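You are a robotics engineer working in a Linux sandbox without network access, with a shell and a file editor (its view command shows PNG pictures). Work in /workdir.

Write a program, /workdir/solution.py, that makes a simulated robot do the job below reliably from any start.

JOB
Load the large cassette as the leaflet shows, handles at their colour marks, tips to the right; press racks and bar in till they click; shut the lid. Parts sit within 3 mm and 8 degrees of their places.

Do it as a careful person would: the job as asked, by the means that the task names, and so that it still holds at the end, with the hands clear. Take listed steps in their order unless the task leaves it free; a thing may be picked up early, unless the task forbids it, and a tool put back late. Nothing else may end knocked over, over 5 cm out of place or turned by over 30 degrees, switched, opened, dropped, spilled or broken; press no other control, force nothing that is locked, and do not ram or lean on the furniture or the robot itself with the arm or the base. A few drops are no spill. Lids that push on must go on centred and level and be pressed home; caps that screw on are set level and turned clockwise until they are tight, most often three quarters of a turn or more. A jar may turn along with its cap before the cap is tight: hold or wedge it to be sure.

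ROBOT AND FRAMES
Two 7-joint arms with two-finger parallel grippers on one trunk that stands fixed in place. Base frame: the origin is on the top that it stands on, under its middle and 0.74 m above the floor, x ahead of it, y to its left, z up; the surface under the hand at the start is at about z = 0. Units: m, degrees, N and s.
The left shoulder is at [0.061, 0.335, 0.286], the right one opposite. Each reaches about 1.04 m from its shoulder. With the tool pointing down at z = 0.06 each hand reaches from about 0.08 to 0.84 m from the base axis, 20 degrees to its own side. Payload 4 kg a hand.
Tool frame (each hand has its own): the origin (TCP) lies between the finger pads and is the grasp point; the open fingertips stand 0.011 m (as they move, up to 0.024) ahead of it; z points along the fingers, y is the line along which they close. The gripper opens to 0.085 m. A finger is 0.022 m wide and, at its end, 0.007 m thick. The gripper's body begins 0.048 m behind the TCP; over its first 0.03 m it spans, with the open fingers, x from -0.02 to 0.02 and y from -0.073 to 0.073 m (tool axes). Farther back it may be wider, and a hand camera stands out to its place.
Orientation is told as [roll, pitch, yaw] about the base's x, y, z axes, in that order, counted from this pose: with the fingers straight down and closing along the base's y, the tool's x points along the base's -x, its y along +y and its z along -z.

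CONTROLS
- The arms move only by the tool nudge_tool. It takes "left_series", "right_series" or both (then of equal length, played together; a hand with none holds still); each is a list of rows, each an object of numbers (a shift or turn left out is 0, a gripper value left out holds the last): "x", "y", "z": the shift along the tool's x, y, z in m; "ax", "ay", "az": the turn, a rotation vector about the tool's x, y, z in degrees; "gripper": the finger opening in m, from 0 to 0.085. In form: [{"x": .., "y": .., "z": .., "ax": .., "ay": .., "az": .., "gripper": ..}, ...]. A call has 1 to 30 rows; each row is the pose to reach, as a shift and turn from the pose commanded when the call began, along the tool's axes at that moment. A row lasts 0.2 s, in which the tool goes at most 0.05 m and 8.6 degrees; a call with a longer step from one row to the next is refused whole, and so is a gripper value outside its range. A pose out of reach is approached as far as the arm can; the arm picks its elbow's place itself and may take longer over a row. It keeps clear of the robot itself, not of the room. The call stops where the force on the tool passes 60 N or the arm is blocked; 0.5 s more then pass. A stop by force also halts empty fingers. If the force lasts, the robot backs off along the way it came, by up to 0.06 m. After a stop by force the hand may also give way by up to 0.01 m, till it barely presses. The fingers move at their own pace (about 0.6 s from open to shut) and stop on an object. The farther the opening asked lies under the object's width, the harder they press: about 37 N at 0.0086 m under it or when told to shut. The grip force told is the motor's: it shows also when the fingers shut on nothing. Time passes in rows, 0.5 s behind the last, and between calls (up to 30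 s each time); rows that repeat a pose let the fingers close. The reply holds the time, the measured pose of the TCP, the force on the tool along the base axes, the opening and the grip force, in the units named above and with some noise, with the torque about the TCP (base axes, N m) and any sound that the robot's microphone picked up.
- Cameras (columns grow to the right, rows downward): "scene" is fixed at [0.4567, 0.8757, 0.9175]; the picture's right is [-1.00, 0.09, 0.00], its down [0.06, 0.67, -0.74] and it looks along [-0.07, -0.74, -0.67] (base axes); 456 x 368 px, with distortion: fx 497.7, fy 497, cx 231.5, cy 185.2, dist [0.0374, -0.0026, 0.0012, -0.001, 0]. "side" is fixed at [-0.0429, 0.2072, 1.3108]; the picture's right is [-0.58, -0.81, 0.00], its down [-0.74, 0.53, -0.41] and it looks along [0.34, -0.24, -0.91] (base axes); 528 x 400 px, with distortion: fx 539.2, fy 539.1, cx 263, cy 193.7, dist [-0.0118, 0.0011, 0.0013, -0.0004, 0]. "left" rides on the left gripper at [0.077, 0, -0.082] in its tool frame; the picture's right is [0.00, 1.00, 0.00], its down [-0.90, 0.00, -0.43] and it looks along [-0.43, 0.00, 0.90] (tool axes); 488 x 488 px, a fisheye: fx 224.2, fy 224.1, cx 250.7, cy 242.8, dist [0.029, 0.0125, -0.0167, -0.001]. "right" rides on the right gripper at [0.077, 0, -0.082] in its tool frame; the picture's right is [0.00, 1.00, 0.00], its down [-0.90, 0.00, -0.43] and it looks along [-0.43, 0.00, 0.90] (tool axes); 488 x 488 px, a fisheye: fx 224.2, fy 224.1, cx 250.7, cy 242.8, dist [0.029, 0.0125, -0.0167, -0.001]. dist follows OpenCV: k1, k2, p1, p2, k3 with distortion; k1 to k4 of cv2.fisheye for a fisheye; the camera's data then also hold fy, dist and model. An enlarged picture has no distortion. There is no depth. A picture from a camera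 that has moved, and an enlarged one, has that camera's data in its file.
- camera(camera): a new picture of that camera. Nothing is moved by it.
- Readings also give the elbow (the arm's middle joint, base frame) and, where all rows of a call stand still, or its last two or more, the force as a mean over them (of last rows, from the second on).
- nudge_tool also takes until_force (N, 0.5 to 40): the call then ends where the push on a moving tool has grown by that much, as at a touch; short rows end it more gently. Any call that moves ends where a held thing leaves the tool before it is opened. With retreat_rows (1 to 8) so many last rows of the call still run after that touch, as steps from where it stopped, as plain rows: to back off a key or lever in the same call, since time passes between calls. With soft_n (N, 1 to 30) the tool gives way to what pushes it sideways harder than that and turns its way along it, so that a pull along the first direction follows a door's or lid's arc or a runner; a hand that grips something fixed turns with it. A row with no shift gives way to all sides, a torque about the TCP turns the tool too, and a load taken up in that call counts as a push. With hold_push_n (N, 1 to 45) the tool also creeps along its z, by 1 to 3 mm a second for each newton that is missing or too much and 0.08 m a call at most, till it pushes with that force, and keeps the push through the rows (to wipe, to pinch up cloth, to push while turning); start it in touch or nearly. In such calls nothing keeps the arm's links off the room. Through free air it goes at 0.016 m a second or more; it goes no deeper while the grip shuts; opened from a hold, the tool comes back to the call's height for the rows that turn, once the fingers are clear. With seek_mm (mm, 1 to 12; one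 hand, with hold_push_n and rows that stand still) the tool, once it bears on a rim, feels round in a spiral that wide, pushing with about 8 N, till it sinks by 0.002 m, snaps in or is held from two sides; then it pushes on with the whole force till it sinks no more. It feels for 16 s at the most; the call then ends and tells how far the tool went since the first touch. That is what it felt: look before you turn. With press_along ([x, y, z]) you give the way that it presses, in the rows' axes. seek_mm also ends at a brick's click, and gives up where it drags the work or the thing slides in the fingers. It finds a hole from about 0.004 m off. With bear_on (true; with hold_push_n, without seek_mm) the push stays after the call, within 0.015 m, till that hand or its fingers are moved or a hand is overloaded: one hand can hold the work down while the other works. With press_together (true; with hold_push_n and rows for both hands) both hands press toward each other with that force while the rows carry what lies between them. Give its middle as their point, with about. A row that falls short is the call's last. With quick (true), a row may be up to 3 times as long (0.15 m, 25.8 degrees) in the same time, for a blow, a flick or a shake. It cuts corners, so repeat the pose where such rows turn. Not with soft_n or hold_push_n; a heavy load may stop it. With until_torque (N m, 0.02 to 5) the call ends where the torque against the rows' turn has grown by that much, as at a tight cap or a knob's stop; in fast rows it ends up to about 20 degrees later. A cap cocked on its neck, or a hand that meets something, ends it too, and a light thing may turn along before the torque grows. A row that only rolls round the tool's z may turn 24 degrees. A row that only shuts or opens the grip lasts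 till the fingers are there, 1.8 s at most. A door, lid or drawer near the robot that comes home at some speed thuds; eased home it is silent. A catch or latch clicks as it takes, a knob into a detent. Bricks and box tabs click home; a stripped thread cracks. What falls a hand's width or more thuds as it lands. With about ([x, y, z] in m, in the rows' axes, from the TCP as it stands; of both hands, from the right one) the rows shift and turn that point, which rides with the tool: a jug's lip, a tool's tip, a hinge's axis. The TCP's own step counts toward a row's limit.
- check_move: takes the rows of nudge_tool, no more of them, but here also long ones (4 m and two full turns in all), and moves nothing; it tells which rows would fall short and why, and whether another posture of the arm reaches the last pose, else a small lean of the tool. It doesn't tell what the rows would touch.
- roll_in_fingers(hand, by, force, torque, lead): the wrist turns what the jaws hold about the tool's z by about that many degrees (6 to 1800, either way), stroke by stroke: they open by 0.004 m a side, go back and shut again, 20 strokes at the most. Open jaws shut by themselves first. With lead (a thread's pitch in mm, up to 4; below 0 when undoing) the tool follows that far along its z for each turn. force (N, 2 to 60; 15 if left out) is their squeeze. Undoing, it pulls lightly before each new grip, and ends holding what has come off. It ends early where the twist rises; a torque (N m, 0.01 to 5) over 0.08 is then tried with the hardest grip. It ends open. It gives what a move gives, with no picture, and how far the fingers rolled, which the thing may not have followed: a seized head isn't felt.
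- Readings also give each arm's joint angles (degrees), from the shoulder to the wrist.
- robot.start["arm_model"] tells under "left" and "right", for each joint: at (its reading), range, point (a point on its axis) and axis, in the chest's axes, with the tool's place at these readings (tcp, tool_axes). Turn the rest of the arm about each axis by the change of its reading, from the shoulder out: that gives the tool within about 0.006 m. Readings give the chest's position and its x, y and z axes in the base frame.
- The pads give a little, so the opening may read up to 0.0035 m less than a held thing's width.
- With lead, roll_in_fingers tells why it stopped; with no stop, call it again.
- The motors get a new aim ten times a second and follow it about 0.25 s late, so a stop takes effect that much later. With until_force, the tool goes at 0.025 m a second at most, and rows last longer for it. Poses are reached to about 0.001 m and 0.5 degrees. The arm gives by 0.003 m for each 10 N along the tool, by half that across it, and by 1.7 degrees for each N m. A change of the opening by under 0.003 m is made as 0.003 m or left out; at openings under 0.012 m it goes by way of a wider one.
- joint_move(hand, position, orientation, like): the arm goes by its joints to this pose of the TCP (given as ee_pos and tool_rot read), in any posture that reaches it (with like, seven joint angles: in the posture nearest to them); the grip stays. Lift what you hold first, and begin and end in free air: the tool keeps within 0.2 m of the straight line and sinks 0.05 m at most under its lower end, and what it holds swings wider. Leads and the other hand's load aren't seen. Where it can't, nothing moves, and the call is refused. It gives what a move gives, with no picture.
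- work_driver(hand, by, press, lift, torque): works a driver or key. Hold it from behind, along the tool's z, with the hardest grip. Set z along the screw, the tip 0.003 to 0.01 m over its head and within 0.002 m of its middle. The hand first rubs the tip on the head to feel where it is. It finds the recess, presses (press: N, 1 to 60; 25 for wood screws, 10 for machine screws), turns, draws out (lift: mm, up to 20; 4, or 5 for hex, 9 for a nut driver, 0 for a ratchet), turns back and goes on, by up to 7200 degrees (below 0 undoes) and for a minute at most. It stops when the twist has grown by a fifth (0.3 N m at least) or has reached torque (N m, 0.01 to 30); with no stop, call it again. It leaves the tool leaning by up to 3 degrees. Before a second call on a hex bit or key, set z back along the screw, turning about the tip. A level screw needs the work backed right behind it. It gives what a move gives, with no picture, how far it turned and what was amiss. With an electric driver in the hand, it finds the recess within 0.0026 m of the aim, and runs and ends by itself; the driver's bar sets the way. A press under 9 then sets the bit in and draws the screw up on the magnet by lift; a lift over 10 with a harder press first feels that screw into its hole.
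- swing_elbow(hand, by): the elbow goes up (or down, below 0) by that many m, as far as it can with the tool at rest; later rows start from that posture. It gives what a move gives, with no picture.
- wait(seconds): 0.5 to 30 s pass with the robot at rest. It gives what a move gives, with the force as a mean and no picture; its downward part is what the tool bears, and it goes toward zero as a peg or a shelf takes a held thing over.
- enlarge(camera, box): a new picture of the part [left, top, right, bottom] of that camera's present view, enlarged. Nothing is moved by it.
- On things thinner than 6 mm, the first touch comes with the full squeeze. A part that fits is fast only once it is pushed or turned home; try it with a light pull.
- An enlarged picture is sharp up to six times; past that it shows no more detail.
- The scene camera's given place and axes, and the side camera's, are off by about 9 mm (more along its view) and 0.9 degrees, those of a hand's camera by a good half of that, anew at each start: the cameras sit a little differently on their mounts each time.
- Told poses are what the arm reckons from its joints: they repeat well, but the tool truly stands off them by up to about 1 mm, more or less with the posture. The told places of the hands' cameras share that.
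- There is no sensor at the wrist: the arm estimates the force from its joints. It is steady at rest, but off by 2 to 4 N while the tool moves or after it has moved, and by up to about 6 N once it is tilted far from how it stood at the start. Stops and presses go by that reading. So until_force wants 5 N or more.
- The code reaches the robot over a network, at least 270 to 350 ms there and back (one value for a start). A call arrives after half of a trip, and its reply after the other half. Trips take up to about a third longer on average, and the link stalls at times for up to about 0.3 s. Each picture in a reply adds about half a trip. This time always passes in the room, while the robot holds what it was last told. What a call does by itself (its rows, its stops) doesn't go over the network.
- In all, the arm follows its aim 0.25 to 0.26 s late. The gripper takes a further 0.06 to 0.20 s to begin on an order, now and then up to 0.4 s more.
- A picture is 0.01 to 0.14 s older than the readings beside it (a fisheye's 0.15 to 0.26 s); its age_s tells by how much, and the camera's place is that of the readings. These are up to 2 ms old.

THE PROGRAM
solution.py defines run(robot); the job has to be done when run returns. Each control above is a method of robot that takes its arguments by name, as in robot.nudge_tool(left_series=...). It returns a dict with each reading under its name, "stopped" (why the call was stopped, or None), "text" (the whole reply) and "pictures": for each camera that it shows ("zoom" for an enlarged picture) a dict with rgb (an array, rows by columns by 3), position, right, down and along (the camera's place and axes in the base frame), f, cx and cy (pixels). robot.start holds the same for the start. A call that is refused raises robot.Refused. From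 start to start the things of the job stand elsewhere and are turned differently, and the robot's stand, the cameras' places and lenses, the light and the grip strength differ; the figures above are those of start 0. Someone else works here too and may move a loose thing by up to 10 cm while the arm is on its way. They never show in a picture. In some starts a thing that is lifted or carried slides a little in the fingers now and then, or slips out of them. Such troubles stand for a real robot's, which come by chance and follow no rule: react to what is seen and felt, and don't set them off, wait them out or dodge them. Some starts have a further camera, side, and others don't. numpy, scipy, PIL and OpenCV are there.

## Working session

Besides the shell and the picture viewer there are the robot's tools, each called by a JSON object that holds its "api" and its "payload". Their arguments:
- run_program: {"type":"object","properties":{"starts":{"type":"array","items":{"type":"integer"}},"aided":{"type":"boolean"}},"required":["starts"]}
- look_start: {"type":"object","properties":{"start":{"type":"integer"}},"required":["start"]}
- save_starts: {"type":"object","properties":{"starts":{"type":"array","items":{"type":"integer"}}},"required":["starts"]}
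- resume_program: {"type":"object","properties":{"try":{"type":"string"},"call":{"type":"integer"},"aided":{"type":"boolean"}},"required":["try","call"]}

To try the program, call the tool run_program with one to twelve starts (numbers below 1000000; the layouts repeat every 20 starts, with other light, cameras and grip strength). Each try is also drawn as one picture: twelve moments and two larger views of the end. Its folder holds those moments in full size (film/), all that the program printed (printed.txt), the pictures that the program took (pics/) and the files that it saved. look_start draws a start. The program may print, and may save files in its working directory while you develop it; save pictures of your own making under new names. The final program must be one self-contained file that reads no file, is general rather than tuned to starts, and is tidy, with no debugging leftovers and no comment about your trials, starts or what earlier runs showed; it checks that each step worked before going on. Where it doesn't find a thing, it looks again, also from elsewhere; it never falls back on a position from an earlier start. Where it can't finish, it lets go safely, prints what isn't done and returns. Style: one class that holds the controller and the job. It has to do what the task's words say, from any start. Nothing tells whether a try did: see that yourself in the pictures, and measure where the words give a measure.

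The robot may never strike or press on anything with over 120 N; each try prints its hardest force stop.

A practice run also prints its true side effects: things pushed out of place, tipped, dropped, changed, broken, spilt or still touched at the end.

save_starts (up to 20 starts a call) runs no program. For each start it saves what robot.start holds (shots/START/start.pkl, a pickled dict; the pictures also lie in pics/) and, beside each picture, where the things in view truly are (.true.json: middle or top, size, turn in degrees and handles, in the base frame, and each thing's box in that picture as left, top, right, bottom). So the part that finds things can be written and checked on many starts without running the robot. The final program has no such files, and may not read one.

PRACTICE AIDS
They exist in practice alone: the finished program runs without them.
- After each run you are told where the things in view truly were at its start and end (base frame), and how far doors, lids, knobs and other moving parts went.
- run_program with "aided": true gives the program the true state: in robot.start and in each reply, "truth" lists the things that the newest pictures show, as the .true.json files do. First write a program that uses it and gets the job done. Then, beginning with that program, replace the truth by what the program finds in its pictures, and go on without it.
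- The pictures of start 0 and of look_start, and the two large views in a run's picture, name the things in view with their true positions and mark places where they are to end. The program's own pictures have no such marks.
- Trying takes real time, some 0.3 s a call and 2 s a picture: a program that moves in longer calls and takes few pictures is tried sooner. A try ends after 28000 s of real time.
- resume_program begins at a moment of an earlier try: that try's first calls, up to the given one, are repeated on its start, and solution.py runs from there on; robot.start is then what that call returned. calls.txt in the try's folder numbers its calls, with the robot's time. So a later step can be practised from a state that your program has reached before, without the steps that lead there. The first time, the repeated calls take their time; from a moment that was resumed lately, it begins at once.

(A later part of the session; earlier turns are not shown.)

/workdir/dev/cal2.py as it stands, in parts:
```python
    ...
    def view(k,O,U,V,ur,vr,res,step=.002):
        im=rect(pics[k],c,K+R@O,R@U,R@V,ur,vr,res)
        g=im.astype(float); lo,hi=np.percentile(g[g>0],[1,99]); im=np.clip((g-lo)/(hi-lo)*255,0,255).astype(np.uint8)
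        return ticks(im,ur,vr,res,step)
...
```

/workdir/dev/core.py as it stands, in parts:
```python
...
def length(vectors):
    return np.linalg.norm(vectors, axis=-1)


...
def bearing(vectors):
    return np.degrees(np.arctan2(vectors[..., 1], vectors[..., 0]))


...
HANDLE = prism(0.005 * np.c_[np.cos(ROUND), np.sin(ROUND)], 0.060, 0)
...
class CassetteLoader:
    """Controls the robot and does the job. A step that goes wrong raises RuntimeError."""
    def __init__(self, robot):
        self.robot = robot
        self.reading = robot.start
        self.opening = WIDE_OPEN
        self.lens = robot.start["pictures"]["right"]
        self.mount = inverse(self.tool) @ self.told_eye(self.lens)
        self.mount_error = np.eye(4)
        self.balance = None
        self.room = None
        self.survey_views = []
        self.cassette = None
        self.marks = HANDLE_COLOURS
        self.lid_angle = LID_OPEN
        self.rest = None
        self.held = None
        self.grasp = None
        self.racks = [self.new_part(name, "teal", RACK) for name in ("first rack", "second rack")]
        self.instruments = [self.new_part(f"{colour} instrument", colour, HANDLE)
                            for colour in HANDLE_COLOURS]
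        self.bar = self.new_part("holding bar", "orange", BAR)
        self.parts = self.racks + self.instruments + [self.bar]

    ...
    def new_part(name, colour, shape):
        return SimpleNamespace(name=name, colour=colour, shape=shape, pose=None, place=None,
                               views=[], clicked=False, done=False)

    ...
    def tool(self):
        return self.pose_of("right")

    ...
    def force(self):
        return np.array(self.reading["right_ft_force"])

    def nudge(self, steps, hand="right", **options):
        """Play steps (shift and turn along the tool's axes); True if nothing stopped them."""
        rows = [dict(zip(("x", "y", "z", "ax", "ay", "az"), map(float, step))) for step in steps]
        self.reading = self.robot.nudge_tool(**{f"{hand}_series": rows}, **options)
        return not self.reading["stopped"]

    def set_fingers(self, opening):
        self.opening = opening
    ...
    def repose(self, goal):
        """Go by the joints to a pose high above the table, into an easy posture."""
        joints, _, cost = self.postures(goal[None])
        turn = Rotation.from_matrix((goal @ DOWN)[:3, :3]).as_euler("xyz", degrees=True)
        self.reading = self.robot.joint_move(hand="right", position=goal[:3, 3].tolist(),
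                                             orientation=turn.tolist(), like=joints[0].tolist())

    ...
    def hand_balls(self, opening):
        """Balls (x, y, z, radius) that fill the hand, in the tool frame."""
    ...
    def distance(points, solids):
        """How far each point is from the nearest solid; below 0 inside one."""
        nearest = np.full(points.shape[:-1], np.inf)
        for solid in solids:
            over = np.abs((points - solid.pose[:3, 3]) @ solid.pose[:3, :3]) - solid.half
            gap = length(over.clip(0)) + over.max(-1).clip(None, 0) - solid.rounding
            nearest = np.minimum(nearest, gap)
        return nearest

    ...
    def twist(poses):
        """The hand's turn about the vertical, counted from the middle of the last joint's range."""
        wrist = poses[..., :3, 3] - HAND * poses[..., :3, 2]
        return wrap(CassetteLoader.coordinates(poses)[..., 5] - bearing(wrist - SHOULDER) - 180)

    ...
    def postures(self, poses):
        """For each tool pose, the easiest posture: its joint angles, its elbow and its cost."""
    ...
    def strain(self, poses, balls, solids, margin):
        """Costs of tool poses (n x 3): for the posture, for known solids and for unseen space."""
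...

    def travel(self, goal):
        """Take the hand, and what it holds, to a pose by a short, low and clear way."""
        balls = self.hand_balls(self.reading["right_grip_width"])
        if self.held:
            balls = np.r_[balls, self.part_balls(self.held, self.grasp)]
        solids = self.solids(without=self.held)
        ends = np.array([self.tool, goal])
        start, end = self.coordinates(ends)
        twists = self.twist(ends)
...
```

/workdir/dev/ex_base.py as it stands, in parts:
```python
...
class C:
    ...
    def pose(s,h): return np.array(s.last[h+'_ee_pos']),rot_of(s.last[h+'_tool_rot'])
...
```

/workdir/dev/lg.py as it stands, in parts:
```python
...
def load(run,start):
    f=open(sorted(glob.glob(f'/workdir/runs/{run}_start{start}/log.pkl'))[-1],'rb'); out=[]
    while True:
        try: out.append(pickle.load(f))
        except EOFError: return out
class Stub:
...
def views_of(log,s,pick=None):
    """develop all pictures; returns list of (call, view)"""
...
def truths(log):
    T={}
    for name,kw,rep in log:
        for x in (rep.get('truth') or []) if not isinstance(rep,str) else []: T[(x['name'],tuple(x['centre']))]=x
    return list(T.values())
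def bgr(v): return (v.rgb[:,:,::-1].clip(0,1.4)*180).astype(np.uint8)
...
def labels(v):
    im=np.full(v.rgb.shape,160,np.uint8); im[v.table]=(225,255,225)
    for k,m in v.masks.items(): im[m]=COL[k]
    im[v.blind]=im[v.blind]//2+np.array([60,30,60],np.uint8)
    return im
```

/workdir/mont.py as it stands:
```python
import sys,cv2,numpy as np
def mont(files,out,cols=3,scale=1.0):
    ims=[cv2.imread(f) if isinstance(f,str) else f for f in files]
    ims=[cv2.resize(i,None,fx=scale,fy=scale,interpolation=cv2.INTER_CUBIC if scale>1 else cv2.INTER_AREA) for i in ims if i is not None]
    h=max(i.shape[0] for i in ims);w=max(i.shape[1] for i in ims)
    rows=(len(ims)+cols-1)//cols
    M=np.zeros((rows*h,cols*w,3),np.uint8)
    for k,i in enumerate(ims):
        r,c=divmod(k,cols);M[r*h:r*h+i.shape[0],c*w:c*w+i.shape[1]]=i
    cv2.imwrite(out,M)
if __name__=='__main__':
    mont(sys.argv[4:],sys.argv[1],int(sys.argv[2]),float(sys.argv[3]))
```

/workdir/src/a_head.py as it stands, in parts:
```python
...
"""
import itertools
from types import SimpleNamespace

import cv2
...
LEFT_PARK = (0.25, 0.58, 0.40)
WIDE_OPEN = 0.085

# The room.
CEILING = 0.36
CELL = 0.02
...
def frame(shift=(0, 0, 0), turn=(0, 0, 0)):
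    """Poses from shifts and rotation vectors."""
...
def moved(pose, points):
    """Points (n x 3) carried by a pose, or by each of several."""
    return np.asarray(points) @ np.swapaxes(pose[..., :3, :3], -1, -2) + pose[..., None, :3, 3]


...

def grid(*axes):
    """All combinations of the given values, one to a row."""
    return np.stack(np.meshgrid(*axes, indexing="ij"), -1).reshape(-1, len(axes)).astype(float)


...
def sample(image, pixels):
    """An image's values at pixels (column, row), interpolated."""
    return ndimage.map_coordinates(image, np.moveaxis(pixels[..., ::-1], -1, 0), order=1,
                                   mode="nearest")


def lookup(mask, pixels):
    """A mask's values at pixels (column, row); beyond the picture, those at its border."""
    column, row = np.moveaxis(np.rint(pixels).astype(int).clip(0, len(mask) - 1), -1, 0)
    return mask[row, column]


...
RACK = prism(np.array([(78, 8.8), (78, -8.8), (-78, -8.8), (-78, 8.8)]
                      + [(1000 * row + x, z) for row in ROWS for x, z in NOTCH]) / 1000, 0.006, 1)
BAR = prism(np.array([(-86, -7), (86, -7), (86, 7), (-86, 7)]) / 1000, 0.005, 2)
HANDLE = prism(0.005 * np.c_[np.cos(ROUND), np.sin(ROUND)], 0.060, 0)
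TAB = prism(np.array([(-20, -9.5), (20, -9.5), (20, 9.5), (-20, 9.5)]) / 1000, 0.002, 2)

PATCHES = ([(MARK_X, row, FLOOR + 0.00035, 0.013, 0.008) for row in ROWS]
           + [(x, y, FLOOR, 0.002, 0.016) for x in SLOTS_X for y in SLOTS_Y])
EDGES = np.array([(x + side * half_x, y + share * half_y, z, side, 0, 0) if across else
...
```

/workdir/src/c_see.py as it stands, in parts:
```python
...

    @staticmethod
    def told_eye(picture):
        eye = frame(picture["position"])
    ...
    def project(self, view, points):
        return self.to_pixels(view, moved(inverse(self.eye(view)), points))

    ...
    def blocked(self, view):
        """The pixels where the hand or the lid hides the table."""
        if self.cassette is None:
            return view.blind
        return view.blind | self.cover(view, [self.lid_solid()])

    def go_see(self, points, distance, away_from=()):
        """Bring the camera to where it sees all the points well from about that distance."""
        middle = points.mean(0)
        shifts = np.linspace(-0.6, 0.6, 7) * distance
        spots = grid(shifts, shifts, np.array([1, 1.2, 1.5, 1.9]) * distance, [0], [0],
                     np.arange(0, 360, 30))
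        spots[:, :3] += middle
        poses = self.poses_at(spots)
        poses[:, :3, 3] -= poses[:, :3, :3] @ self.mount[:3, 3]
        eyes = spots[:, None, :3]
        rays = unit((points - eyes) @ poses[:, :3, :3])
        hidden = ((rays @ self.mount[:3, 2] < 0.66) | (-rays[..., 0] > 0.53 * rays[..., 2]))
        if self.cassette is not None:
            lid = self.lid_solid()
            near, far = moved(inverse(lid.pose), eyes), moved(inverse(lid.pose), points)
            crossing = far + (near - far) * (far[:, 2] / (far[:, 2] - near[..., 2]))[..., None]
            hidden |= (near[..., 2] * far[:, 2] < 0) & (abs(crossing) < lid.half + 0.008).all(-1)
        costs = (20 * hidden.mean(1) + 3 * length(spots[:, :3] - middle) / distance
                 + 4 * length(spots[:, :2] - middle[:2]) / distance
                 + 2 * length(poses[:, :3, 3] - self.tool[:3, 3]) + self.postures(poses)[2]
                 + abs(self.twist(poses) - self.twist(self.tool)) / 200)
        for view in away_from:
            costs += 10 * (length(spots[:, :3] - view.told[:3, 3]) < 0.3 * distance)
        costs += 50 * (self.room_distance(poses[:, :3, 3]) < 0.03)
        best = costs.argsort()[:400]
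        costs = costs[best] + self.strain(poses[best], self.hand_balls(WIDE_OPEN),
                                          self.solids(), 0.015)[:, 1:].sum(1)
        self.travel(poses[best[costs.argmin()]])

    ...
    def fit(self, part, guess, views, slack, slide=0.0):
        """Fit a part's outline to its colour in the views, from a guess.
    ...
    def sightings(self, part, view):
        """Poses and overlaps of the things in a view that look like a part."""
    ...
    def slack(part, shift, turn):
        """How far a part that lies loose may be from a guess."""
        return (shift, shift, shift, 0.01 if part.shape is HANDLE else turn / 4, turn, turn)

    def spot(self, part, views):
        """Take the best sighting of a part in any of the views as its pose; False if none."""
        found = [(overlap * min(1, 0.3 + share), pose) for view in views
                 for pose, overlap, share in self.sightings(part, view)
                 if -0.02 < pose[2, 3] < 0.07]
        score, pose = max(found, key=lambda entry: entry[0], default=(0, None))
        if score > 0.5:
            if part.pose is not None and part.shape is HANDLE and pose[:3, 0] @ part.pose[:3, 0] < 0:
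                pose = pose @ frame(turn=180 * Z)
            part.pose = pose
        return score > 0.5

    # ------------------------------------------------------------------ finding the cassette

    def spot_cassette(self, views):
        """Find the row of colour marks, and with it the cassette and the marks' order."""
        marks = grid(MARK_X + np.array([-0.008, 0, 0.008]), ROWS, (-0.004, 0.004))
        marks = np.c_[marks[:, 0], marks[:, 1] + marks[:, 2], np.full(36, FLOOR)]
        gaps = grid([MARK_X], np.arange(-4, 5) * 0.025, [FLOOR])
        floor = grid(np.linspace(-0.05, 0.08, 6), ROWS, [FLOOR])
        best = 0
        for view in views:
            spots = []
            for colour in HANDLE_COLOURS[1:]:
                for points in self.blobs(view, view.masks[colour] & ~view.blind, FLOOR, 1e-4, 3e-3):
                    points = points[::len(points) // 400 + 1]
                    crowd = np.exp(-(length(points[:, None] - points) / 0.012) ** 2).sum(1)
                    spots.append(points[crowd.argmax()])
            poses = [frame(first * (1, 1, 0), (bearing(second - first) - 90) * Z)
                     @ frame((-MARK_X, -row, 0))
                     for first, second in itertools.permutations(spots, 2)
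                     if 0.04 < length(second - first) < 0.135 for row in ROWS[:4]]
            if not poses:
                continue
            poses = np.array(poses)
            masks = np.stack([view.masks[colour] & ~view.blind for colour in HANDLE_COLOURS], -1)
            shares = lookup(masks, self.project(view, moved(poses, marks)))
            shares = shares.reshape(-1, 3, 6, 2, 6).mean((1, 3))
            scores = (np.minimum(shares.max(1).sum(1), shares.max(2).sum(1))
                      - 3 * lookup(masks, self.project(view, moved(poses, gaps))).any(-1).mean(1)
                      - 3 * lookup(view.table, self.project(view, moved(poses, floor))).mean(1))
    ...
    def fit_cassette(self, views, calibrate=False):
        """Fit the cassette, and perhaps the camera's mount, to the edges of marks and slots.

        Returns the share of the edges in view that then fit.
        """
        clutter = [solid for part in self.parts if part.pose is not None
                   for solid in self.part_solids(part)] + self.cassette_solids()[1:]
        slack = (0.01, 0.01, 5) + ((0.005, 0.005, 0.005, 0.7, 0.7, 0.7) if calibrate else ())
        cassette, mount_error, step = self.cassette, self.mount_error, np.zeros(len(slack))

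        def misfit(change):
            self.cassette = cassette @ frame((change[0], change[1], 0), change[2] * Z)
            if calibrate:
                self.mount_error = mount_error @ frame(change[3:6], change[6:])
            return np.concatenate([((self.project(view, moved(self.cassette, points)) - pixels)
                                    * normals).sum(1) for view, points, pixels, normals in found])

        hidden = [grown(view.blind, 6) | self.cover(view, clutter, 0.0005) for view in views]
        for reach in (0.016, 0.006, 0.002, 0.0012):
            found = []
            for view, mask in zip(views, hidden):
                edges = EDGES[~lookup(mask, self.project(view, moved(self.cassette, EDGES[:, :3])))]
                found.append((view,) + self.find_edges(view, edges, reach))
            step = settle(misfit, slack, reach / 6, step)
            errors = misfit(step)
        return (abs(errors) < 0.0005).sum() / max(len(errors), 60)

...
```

```bash
cd /workdir; sed -i 's/((0.005, 0.005, 0.005, 0.7, 0.7, 0.7) if/((0.005, 0.005, 0.008, 0.7, 0.7, 0.7) if/' src/c_see.py; cat src/[a-y]_*.py > dev/core.py; cd dev; cat > t3.py <<'EOF'
from lg import *
def terr(p,T):
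    key={'teal':'notched rack','orange':'orange holding'}.get(p.colour,p.colour+' ')
    c=[t for t in T if t['name'].startswith(key) and 'size' in t and max(t['size'])>0.14 and min(t['size'])<0.02]
    t=min(c,key=lambda t:length(np.array(t['centre'])-p.pose[:3,3]))
    d=(np.array(t['centre'])-p.pose[:3,3]); ax=p.pose[:3,0]; sd=np.cross(Z,ax)
    yaw=t['yaw']+(0 if p.shape is HANDLE else 90)
    return 'd(%.1f %.1f %.1f) yaw %.1f up %.2f tilt %s'%(1000*d@ax,1000*d@sd,1000*d[2],(bearing(ax)-yaw+90)%180-90,p.pose[2,2],t['tilt'])
if __name__=='__main__':
  for st in sys.argv[1:]:
    log=load('007',st); s=CassetteLoader(Stub(log[0][2])); V=views_of(log,s)
    T=truths(log)
    s.spot_cassette(V[:5]); s.fit_cassette(V[5:9],True)
    k=9
    for p in s.racks+[s.bar]:
        t0=time.time()
        if not s.spot(p,V[:5]): print(st,p.name,'not spotted'); continue
        vs=V[k:k+2]; k+=2
        a=terr(p,T)
        ok=s.spot(p,vs[:1])
        b=terr(p,T)
        p.pose,ov,sh=s.fit(p,p.pose,vs,s.slack(p,0.01,5))
        print(st,p.name,a,'|',ok,b,'|',terr(p,T),'ov %.2f %.2f'%(ov,sh),'t %.1f'%(time.time()-t0))
EOF
python t3.py 0 1 3 4 6 8 9 14 15 17 18 19
```

```text
0 first rack d(-0.3 1.7 -1.4) yaw 0.2 up 1.00 tilt 0 | True d(0.6 -0.0 -0.7) yaw -0.4 up 1.00 tilt 0 | d(0.5 -0.0 -0.9) yaw -0.4 up 1.00 tilt 0 ov 0.97 1.00 t 2.1
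0 second rack d(-2.3 -2.6 3.5) yaw 0.4 up -1.00 tilt 90 | True d(0.8 -0.6 -0.6) yaw -0.0 up -0.02 tilt 90 | d(0.8 -0.4 -0.4) yaw 0.0 up -0.04 tilt 90 ov 0.97 1.00 t 1.1
0 holding bar d(-2.7 -4.3 13.4) yaw -0.8 up 1.00 tilt 0 | True d(0.6 -0.6 0.9) yaw -0.5 up 1.00 tilt 0 | d(0.3 -0.5 1.1) yaw -0.5 up 1.00 tilt 0 ov 0.98 1.00 t 0.3
1 first rack d(17.4 5.2 -20.6) yaw 1.0 up -0.99 tilt 90 | True d(-0.6 -0.4 -1.1) yaw -0.7 up 0.00 tilt 90 | d(-0.8 -0.4 -0.3) yaw -0.2 up 0.00 tilt 90 ov 0.95 1.00 t 1.4
1 second rack d(7.9 -3.1 12.7) yaw -0.3 up -0.02 tilt 90 | True d(0.5 0.2 -0.9) yaw -0.2 up 0.01 tilt 90 | d(0.4 -0.1 -0.8) yaw -0.1 up 0.03 tilt 90 ov 0.94 1.00 t 0.8
1 holding bar d(-1.0 -0.4 1.0) yaw -0.6 up 1.00 tilt 0 | True d(-1.2 -0.3 1.2) yaw 0.0 up 1.00 tilt 0 | d(-0.5 -0.1 1.7) yaw 0.0 up 1.00 tilt 0 ov 0.97 1.00 t 0.3
3 first rack d(2.1 1.3 8.6) yaw -0.6 up 1.00 tilt 0 | True d(-0.4 -0.2 -0.4) yaw -0.7 up 1.00 tilt 0 | d(1.0 0.3 1.3) yaw -0.7 up 1.00 tilt 0 ov 0.93 1.00 t 1.7
3 second rack d(-3.9 -0.5 9.8) yaw -0.6 up 0.01 tilt 90 | True d(0.8 -0.5 -0.3) yaw -0.0 up -0.03 tilt 90 | d(0.7 -0.5 -0.7) yaw -0.1 up -0.03 tilt 90 ov 0.97 1.00 t 1.0
3 holding bar d(-0.1 3.3 13.4) yaw -0.2 up 1.00 tilt 0 | True d(-0.5 0.3 0.5) yaw 0.0 up 1.00 tilt 0 | d(-0.4 0.3 1.0) yaw 0.1 up 1.00 tilt 0 ov 0.98 1.00 t 0.3
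4 first rack d(-15.9 2.8 -20.4) yaw -1.7 up -0.99 tilt 90 | True d(1.2 0.8 -0.8) yaw -0.1 up 0.02 tilt 90 | d(1.2 1.1 -0.7) yaw -0.1 up 0.04 tilt 90 ov 0.96 1.00 t 1.6
4 second rack d(0.5 -2.7 8.4) yaw 0.0 up -1.00 tilt 0 | True d(-0.4 -2.1 -3.4) yaw -0.1 up 1.00 tilt 0 | d(-0.5 -2.2 -3.7) yaw -0.1 up 1.00 tilt 0 ov 0.98 0.43 t 1.0
4 holding bar d(-0.9 -5.3 9.5) yaw -1.6 up 1.00 tilt 0 | True d(1.4 -0.6 0.6) yaw -0.8 up 1.00 tilt 0 | d(1.1 -0.4 2.0) yaw -0.8 up 1.00 tilt 0 ov 0.97 1.00 t 0.3
6 first rack d(-3.9 5.0 2.5) yaw -0.1 up 1.00 tilt 90 | True d(-0.2 0.8 -1.3) yaw -0.7 up -0.01 tilt 90 | d(-0.2 0.8 -0.6) yaw -0.7 up -0.04 tilt 90 ov 0.96 1.00 t 1.3
6 second rack d(-3.8 3.3 7.5) yaw -1.5 up -1.00 tilt 0 | False d(-3.8 3.3 7.5) yaw -1.5 up -1.00 tilt 0 | d(-3.8 3.3 7.5) yaw -1.5 up -1.00 tilt 0 ov 0.00 0.00 t 0.6
6 holding bar d(-9.2 -1.5 13.0) yaw 0.8 up 1.00 tilt 0 | True d(-0.7 -0.3 0.4) yaw -0.6 up 1.00 tilt 0 | d(-0.6 -0.0 3.0) yaw -0.5 up 1.00 tilt 0 ov 0.95 1.00 t 0.3
8 first rack d(-2.1 -1.1 -1.9) yaw 2.1 up 1.00 tilt 90 | True d(0.4 0.8 -1.0) yaw 1.2 up 0.02 tilt 90 | d(0.4 0.8 -1.6) yaw 1.3 up 0.06 tilt 90 ov 0.95 1.00 t 2.0
8 second rack d(-5.0 0.3 15.9) yaw 0.6 up -1.00 tilt 0 | True d(-1.1 -0.1 -0.1) yaw 0.7 up 1.00 tilt 0 | d(-0.8 -0.1 -0.5) yaw 0.7 up 1.00 tilt 0 ov 0.97 1.00 t 1.3
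8 holding bar d(-1.3 -3.3 14.0) yaw 0.6 up 1.00 tilt 0 | True d(0.2 0.6 0.6) yaw 0.8 up 1.00 tilt 0 | d(0.8 0.5 -4.4) yaw 0.8 up 1.00 tilt 0 ov 0.94 1.00 t 0.3
9 first rack d(-4.3 -2.0 5.4) yaw -0.3 up -0.01 tilt 90 | True d(-0.1 0.1 -0.9) yaw -0.4 up -0.01 tilt 90 | d(-0.2 0.3 -1.0) yaw -0.3 up -0.02 tilt 90 ov 0.94 1.00 t 1.9
9 second rack d(-2.1 -3.4 2.0) yaw 0.3 up -1.00 tilt 90 | True d(0.1 0.6 -1.1) yaw -0.1 up -0.02 tilt 90 | d(0.5 0.4 -0.8) yaw -0.1 up -0.02 tilt 90 ov 0.94 1.00 t 0.9
9 holding bar d(1.2 -3.1 -1.2) yaw -0.0 up 1.00 tilt 0 | True d(-1.4 0.0 -0.6) yaw -0.5 up 1.00 tilt 0 | d(-1.2 0.2 -0.0) yaw -0.5 up 1.00 tilt 0 ov 0.98 1.00 t 0.3
14 first rack d(3.0 6.4 -12.9) yaw 2.1 up 1.00 tilt 90 | True d(-1.0 -0.1 0.5) yaw 0.2 up -0.00 tilt 90 | d(-1.0 -0.0 0.4) yaw 0.3 up -0.01 tilt 90 ov 0.97 0.76 t 2.3
14 second rack d(3.0 6.4 -12.9) yaw 2.1 up 1.00 tilt 90 | True d(-0.9 1.2 -1.2) yaw 0.9 up -0.00 tilt 90 | d(-0.7 1.4 -0.2) yaw 0.7 up -0.00 tilt 90 ov 0.97 0.90 t 1.5
14 holding bar d(-6.0 -0.9 9.4) yaw -0.6 up 1.00 tilt 0 | True d(0.8 -0.3 0.5) yaw -0.1 up 1.00 tilt 0 | d(1.1 -0.6 0.7) yaw -0.2 up 1.00 tilt 0 ov 0.95 1.00 t 0.4
15 first rack d(-3.2 -4.1 5.0) yaw 0.5 up 0.01 tilt 90 | True d(0.6 0.8 -1.7) yaw 0.5 up 0.02 tilt 90 | d(0.6 0.7 -2.6) yaw 0.4 up 0.03 tilt 90 ov 0.94 1.00 t 1.4
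15 second rack d(2.5 5.5 8.4) yaw -0.9 up -1.00 tilt 90 | True d(-0.1 -0.5 -0.9) yaw 0.1 up 0.02 tilt 90 | d(-0.7 -0.1 -1.4) yaw 0.3 up 0.04 tilt 90 ov 0.92 1.00 t 0.9
15 holding bar d(-4.4 0.2 6.5) yaw 0.3 up 1.00 tilt 0 | True d(0.7 0.2 0.6) yaw -0.3 up 1.00 tilt 0 | d(0.3 0.1 0.9) yaw -0.3 up 1.00 tilt 0 ov 0.94 1.00 t 0.3
17 first rack d(3.7 -2.1 2.3) yaw -0.7 up -1.00 tilt 90 | True d(1.0 -1.5 -1.1) yaw -0.7 up 0.02 tilt 90 | d(1.3 -1.6 -1.8) yaw -0.7 up 0.06 tilt 90 ov 0.97 1.00 t 2.0
17 second rack d(-10.8 2.3 -12.8) yaw -1.8 up 1.00 tilt 90 | True d(-0.8 0.6 -0.9) yaw -0.2 up 0.01 tilt 90 | d(-0.5 0.5 -0.5) yaw -0.1 up 0.02 tilt 90 ov 0.96 1.00 t 1.3
17 holding bar d(9.3 5.1 14.8) yaw 0.2 up 1.00 tilt 0 | True d(1.6 0.1 2.9) yaw -0.4 up 1.00 tilt 0 | d(0.8 0.0 -0.4) yaw -0.7 up 1.00 tilt 0 ov 0.95 1.00 t 0.3
18 first rack d(-1.3 0.7 1.5) yaw 0.5 up 1.00 tilt 90 | True d(-0.2 1.2 -0.7) yaw 0.3 up -0.02 tilt 90 | d(-0.4 1.3 -0.1) yaw 0.3 up -0.05 tilt 90 ov 0.97 1.00 t 1.7
18 second rack d(-0.6 0.4 16.8) yaw -0.2 up 1.00 tilt 0 | True d(-0.6 -0.1 0.0) yaw 0.1 up 1.00 tilt 0 | d(0.1 -0.2 -0.2) yaw 0.1 up 1.00 tilt 0 ov 0.97 1.00 t 1.1
18 holding bar d(-1.5 0.7 3.3) yaw 0.7 up 1.00 tilt 0 | True d(-0.2 0.0 1.1) yaw 0.3 up 1.00 tilt 0 | d(-0.1 -0.0 1.3) yaw 0.2 up 1.00 tilt 0 ov 0.98 1.00 t 0.3
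19 first rack d(1.7 0.5 0.6) yaw 0.4 up -1.00 tilt 90 | True d(0.3 0.2 -0.5) yaw 0.3 up 0.01 tilt 90 | d(0.7 -0.4 -1.0) yaw 0.4 up 0.06 tilt 90 ov 0.95 1.00 t 1.7
19 second rack d(1.4 0.4 -7.0) yaw 0.3 up -1.00 tilt 90 | True d(0.4 0.1 -1.2) yaw 0.4 up 0.02 tilt 90 | d(0.0 -0.5 -0.3) yaw 0.4 up 0.01 tilt 90 ov 0.92 1.00 t 1.1
19 holding bar d(-4.1 -2.9 14.3) yaw 0.2 up 1.00 tilt 0 | True d(1.2 0.4 1.2) yaw -0.2 up 1.00 tilt 0 | d(0.3 0.2 3.0) yaw -0.1 up 1.00 tilt 0 ov 0.97 1.00 t 0.3
```

```bash
cd /workdir; python - <<'EOF'
import re
s=open('src/a_head.py').read()
s=s.replace("import itertools\n","import itertools\nimport re\n")
s=s.replace('''WIDE_OPEN = 0.085
''','''WIDE_OPEN = 0.085
FINGER_HALF_WIDTH = 0.011
STIFFNESS = 2800.0
''')
s=s.replace('''def grid(*axes):''','''def about(axis, angles):
    """Poses that turn about an axis."""
    return frame(turn=np.multiply.outer(angles, axis))


def roll_of(pose):
    """How far a frame is turned about its x axis, counted from z pointing up."""
    return np.degrees(np.arctan2(pose[2, 1], pose[2, 2]))


def grid(*axes):''')
s=s.replace("0.002, 2)\n\nPATCHES","0.002, 2)\n\n# Points on the edges of the cassette's colour marks and floor slots, with their outward normals.\nPATCHES")
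open('src/a_head.py','w').write(s)

s=open('src/b_arm.py').read()
s=s.replace('''        self.opening = WIDE_OPEN
''','''        self.opening = WIDE_OPEN
        self.clicked = False
''')
s=s.replace('''        return SimpleNamespace(name=name, colour=colour, shape=shape, pose=None, place=None,
                               views=[], clicked=False, done=False)''','''        return SimpleNamespace(name=name, colour=colour, shape=shape, pose=None, clicked=False,
                               done=False)''')
s=s.replace('''        return not self.reading["stopped"]

    def set_fingers''','''        self.clicked |= bool(re.search("heard:.*(click|snap)", self.reading["text"]))
        return not self.reading["stopped"]

    def set_fingers''')
s=s.replace('''    @staticmethod
    def line(''','''    def sink(self, depth):
        """Move the hand's aim straight down (or up, below 0), whatever it bears on."""
        return self.nudge([np.r_[-depth * self.tool[2, :3], 0, 0, 0]])

    def press(self, idle_force, limit):
        """Press down in small steps until something clicks, then ease off."""
        for _ in range(16):
            if self.clicked or self.force[2] - idle_force > limit or not self.sink(0.002):
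                break
        self.sink(min(idle_force - self.force[2], 0) / STIFFNESS)

    @staticmethod
    def line(''')
s=s.replace("joints, _, cost = self.postures(goal[None])","joints = self.postures(goal[None])[0]")
s=s.replace('''    def travel(self, goal):''','''    def easiest(self, costs, stages, margin=0.001):
        """The best candidate's index and cost; each stage is (poses, hand balls, solids)."""
        costs = costs + np.max([self.postures(poses)[2] for poses, _, _ in stages], axis=0)
        best = None, np.inf
        for chunk in np.array_split(costs.argsort(), len(costs) // 100 + 1)[:40]:
            if costs[chunk[0]] < best[1]:
                totals = costs[chunk] + sum(
                    self.strain(poses[chunk], balls, solids, margin)[:, 1:].sum(1)
                    for poses, balls, solids in stages)
                best = min(best, (chunk[totals.argmin()], totals.min()), key=lambda pair: pair[1])
        return best

    def travel(self, goal):''')
s=s.replace('''        nearest = np.full(points.shape[:-1], np.inf)
        for solid in solids:
            over = np.abs((points - solid.pose[:3, 3]) @ solid.pose[:3, :3]) - solid.half
            gap = length(over.clip(0)) + over.max(-1).clip(None, 0) - solid.rounding
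            nearest = np.minimum(nearest, gap)
        return nearest''','''        columns = np.ascontiguousarray(points.reshape(-1, 3).T)
        nearest = np.full(columns.shape[1], np.inf)
        for solid in solids:
            over = abs(solid.pose[:3, :3].T @ (columns - solid.pose[:3, 3:])) - solid.half[:, None]
            gap = np.sqrt((over.clip(0) ** 2).sum(0)) + over.max(0).clip(None, 0)
            nearest = np.minimum(nearest, gap - solid.rounding)
        return nearest.reshape(points.shape[:-1])''')
open('src/b_arm.py','w').write(s)

s=open('src/c_see.py').read()
s=s.replace('''                 + 2 * length(poses[:, :3, 3] - self.tool[:3, 3]) + self.postures(poses)[2]
                 + abs(self.twist(poses) - self.twist(self.tool)) / 200)''','''                 + 2 * length(poses[:, :3, 3] - self.tool[:3, 3]) + (self.twist(poses) / 130) ** 4
                 + abs(self.twist(poses) - self.twist(self.tool)) / 150)''')
s=s.replace('''        best = costs.argsort()[:400]
        costs = costs[best] + self.strain(poses[best], self.hand_balls(WIDE_OPEN),
                                          self.solids(), 0.015)[:, 1:].sum(1)
        self.travel(poses[best[costs.argmin()]])''','''        best, _ = self.easiest(costs, [(poses, self.hand_balls(WIDE_OPEN), self.solids())], 0.015)
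        self.travel(poses[best])''')
i=s.index('    def spot(self'); j=s.index('    # ------------------------------------------------------------------ finding the cassette')
s=s[:i]+'''    def spot(self, part, views):
        """Where in the views a part may lie: up to three poses, the likeliest first."""
        akin = [other.pose[:3, 3] for other in self.parts
                if other.shape is part.shape and other.pose is not None
                and (other is part or part.shape is HANDLE)]
        found = [(overlap * min(1, 0.3 + share), pose) for view in views
                 for pose, overlap, share in self.sightings(part, view)
                 if -0.02 < pose[2, 3] < 0.07 and overlap > 0.5]
        poses = []
        for _, pose in sorted(found, key=lambda entry: min(
                [length(entry[1][:3, 3] - spot) for spot in akin], default=0) - entry[0]):
            if part.shape is HANDLE and part.pose is not None and pose[:3, 0] @ part.pose[:3, 0] < 0:
                pose = pose @ about(Z, 180)
            if all(length(pose[:2, 3] - other[:2, 3]) > 0.03 for other in poses):
                poses.append(pose)
        return poses[:3]

    def measure(self, part, views, slide=0.008):
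        """Refine a loose part's pose from close views; False if it isn't about there.

        A part that seems to lie level on the table, the rest or its seat is taken to do so.
        """
        pose, overlap, share = self.fit(part, part.pose, views, self.slack(part, 0.006, 4), slide)
        roll = {id(RACK): 90 * round(roll_of(pose) / 90), id(HANDLE): 0,
                id(BAR): 90 * (round(roll_of(pose) / 90) % 2)}[id(part.shape)]
        level = about(Z, bearing(pose[:3, 0])) @ about(X, roll)
        upward = abs(level[2, :3])
        height = min((upward @ part.shape.half, self.seat_height(part)),
                     key=lambda height: abs(height - pose[2, 3]))
        if abs(height - pose[2, 3]) < 0.005 and abs(pose[2, 0]) < 0.07:
            level[:3, 3] = *pose[:2, 3], height
            laid, laid_overlap, _ = self.fit(part, level, views, np.r_[0.006 * (1.001 - upward),
                                                                       4 * (0.001 + upward)])
            if laid_overlap > overlap - 0.06:
                pose, overlap = laid, laid_overlap
        if overlap > 0.7 and share > 0.3:
            part.pose = pose @ about(X, -roll_of(pose) if part.shape is HANDLE else 0)
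        return overlap > 0.7 and share > 0.3

    def find_tip(self, part, view):
        """Turn an instrument's frame round if its steel tip shows at the other end."""
        contrasts = []
        for end in (1, -1):
            strip = grid(end * np.arange(0.063, 0.083, 0.001), np.arange(-12, 13) * 0.0006, [0])
            pixels = self.project(view, moved(part.pose, strip)).reshape(-1, 25, 2)
            colours = np.stack([sample(view.rgb[..., channel], pixels) for channel in range(3)], -1)
            ridge = np.minimum(length(colours[:, 7:18] - colours[:, :11]),
                               length(colours[:, 7:18] - colours[:, 14:]))
            if lookup(self.blocked(view), pixels).mean() > 0.3:
                return
            contrasts.append(np.median(ridge.max(1)))
        if contrasts[1] > contrasts[0]:
            part.pose = part.pose @ about(Z, 180)
        return contrasts

'''+s[j:]
open('src/c_see.py','w').write(s)
EOF
cat src/[a-y]_*.py > dev/core.py; cd dev; cat > t4.py <<'EOF'
from lg import *
from t3 import terr
CassetteLoader.seat_height=lambda s,p:0.019
ims=[]
for st in sys.argv[1:]:
    log=load('007',st); s=CassetteLoader(Stub(log[0][2])); V=views_of(log,s)
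    T=truths(log)
    s.spot_cassette(V[:5]); s.fit_cassette(V[5:9],True)
    out=[]
    for p in s.instruments[::-1]:
        c=s.spot(p,V[:5])
        if not c: out.append(p.colour+' none'); continue
        p.pose=c[0]
        v=V[-2]
        c2=s.spot(p,[v])
        if not c2: out.append(p.colour+' none close'); continue
        p.pose=c2[0]
        ok=s.measure(p,[v]); k=s.find_tip(p,v)
        out.append('%s %d %s %s %s'%(p.colour[:3],len(c),ok,terr(p,T).split(' up')[0],np.round(k,2) if k else k))
    print(st,' | '.join(out))
    ims.append(bgr(V[-2]))
mont(ims[:6],'/workdir/v/a.png',3,0.45)
EOF
python t4.py 0 3 4 6 8 9 14 15 17 19
```

```text
0 blu 1 True d(20.3 -0.9 0.0) yaw -0.9 [0.03 0.44] | yel 1 True d(14.8 -0.6 0.0) yaw -1.0 [0.04 0.51] | red 2 True d(17.0 -1.6 0.0) yaw -0.9 [0.03 0.54] | gre 1 True d(18.1 -4.5 14.0) yaw -0.8 [0.03 0.21] | pur 1 True d(16.2 -1.7 0.0) yaw -0.9 [0.03 0.46] | bla 3 True d(19.8 -1.4 5.3) yaw -0.9 [0.03 0.35]
3 blu 1 True d(21.2 -0.7 0.0) yaw -0.7 [0.03 0.2 ] | yel 1 True d(16.0 -0.9 -0.0) yaw -0.7 [0.03 0.23] | red 3 True d(17.7 -0.1 0.0) yaw -0.7 [0.03 0.87] | gre 1 True d(18.7 -4.1 14.0) yaw -0.8 [0.02 0.38] | pur 1 True d(17.2 -0.1 0.0) yaw -0.7 [0.03 0.44] | bla 3 True d(21.1 -0.9 0.3) yaw -0.7 [0.04 0.3 ]
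4 blu 1 True d(20.9 -1.5 0.0) yaw 0.0 [0.02 1.06] | yel 1 True d(15.4 -1.7 -0.0) yaw 0.0 [0.02 0.4 ] | red 2 True d(16.6 -2.2 -2.4) yaw 0.9 [0.02 0.15] | gre 1 True d(17.7 -4.8 14.0) yaw 0.1 [0.02 0.32] | pur 1 True d(15.4 -1.6 -0.0) yaw 0.1 [0.02 0.37] | bla 3 True d(18.6 -1.9 0.0) yaw 0.2 [0.03 0.24]
6 blu 1 True d(21.4 -0.3 0.0) yaw -0.6 [0.02 0.13] | yel 1 True d(15.9 0.7 0.0) yaw -0.7 [0.03 0.19] | red 2 True d(17.6 0.6 -0.0) yaw -0.6 [0.02 0.21] | gre 1 True d(13.2 -3.5 19.9) yaw -0.7 [0.03 0.2 ] | pur 1 True d(16.8 0.5 0.0) yaw -0.6 [0.02 0.22] | bla 3 True d(21.3 0.6 14.0) yaw -0.7 [0.03 0.23]
8 blu 1 True d(20.9 0.9 0.0) yaw 0.7 [0.03 0.74] | yel 1 True d(17.1 0.5 0.0) yaw 0.7 [0.03 0.19] | red 1 True d(15.9 0.9 -0.0) yaw 0.7 [0.03 0.27] | gre 1 True d(11.6 -5.9 25.7) yaw 1.1 [0.04 0.52] | pur 1 True d(16.2 -0.1 0.0) yaw 0.8 [0.02 0.27] | bla 3 True d(21.0 0.2 14.0) yaw 0.9 [0.02 0.3 ]
9 blu 1 True d(20.4 0.2 0.0) yaw -0.4 [0.03 0.46] | yel 1 True d(15.9 0.6 0.0) yaw -0.4 [0.03 0.5 ] | red 3 True d(16.2 0.2 -0.0) yaw -0.3 [0.03 0.29] | gre 1 True d(18.4 -2.7 14.0) yaw -0.4 [0.04 0.43] | pur 1 True d(16.0 0.4 0.0) yaw -0.3 [0.03 0.19] | bla 3 True d(20.4 0.7 8.2) yaw -0.4 [0.04 0.3 ]
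14 blu 1 True d(20.3 0.1 0.0) yaw -0.2 [0.02 0.29] | yel 1 True d(16.4 -0.0 0.0) yaw -0.2 [0.04 0.15] | red 2 True d(16.4 -0.0 0.0) yaw -0.4 [0.02 0.23] | gre 1 True d(18.9 -2.6 14.0) yaw -0.3 [0.03 0.24] | pur 1 True d(15.6 0.6 0.0) yaw -0.3 [0.03 0.16] | bla 3 True d(22.0 -0.6 14.0) yaw -0.2 [0.02 0.26]
15 blu 1 True d(20.8 0.0 0.0) yaw -0.3 [0.02 0.43] | yel 1 True d(15.6 0.2 0.0) yaw -0.3 [0.02 0.31] | red 2 True d(16.0 0.4 -0.0) yaw -0.3 [0.02 0.43] | gre 1 True d(16.4 -2.9 14.0) yaw -0.3 [0.02 0.45] | pur 1 True d(15.7 -0.4 0.0) yaw -0.3 [0.03 0.43] | bla 3 True d(19.6 -0.0 7.2) yaw -0.3 [0.02 0.19]
17 blu 1 True d(22.1 -0.6 0.0) yaw -0.9 [0.03 0.31] | yel 1 True d(16.1 -0.6 -0.0) yaw -0.9 [0.03 0.14] | red 2 True d(18.1 -0.2 -0.0) yaw -0.8 [0.03 0.31] | gre 1 True d(19.0 -3.8 14.0) yaw -0.9 [0.03 0.32] | pur 1 True d(17.8 -0.9 0.0) yaw -0.8 [0.02 0.7 ] | bla 3 True d(21.6 -0.6 5.8) yaw -0.8 [0.02 0.18]
19 blu 1 True d(21.9 -1.4 5.7) yaw -0.5 [0.02 0.2 ] | yel 1 True d(16.5 -1.5 0.0) yaw -0.3 [0.03 0.3 ] | red 2 True d(16.7 -0.8 -0.0) yaw -0.2 [0.06 0.34] | gre 1 True d(18.9 -6.3 20.7) yaw -0.4 [0.03 0.21] | pur 1 True d(16.4 -0.8 0.0) yaw -0.3 [0.04 0.42] | bla 3 True d(19.3 -1.7 14.0) yaw -0.2 [0.03 0.16]
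```

View /workdir/v/a.png

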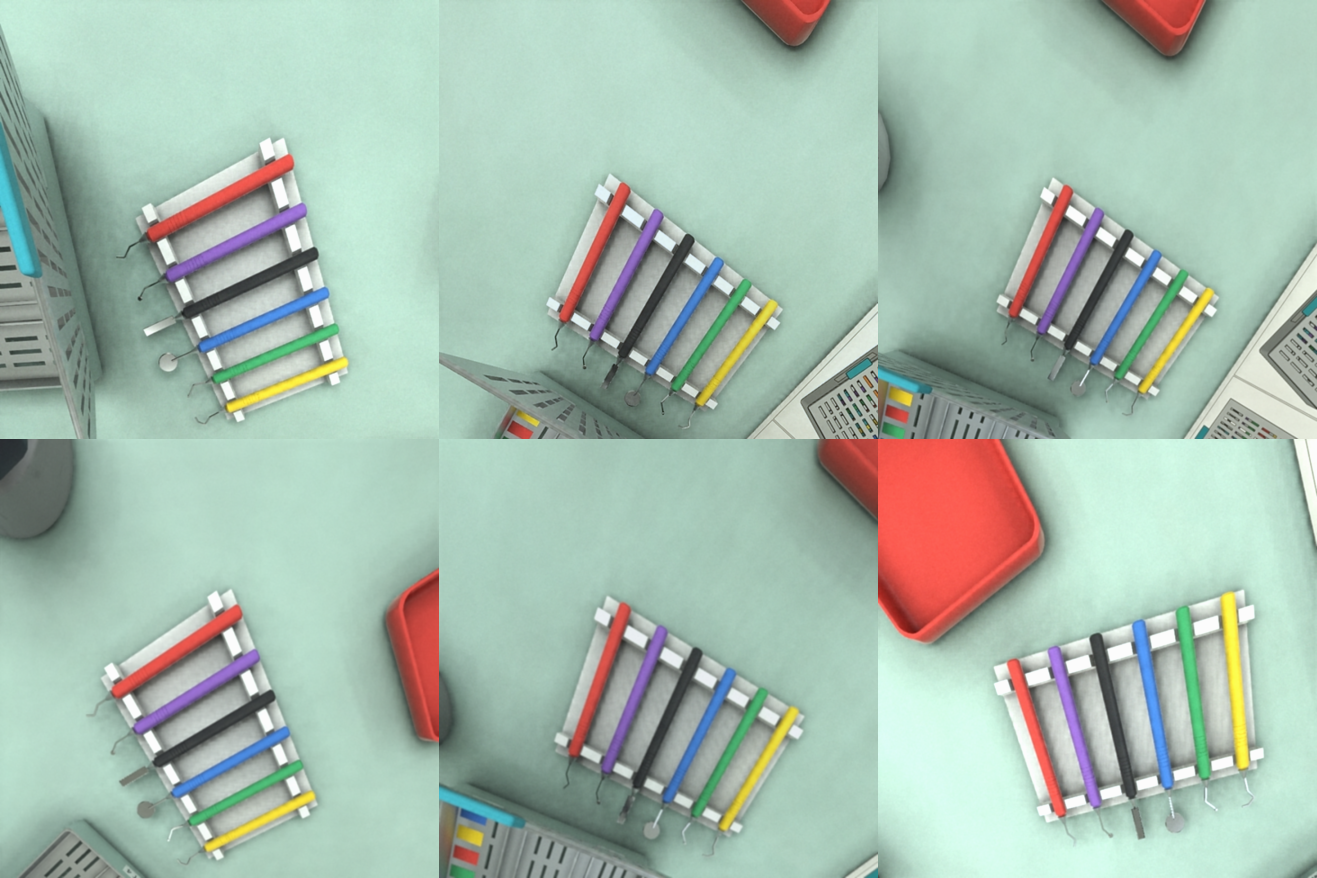

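```bash
cd /workdir/dev; cat > t5.py <<'EOF'
from lg import *
ims=[]
for st in (9,8):
    log=load('007',st); s=CassetteLoader(Stub(log[0][2])); V=views_of(log,s)
    v=V[-2]
    m=v.masks['purple']|v.masks['yellow']&(np.indices(v.blind.shape)[0]>0)
    ys,xs=np.nonzero(cv2.erode(v.masks['blue'].astype(np.uint8),np.ones((5,5))))
    cx,cy=int(np.median(xs)),int(np.median(ys))
    w=np.s_[max(cy-230,0):cy+230,max(cx-230,0):cx+230]
    ims+=[bgr(v)[w],labels(v)[w]]
mont(ims,'/workdir/v/a.png',2,1.3)
EOF
python t5.py
```

```text
(no output)
```

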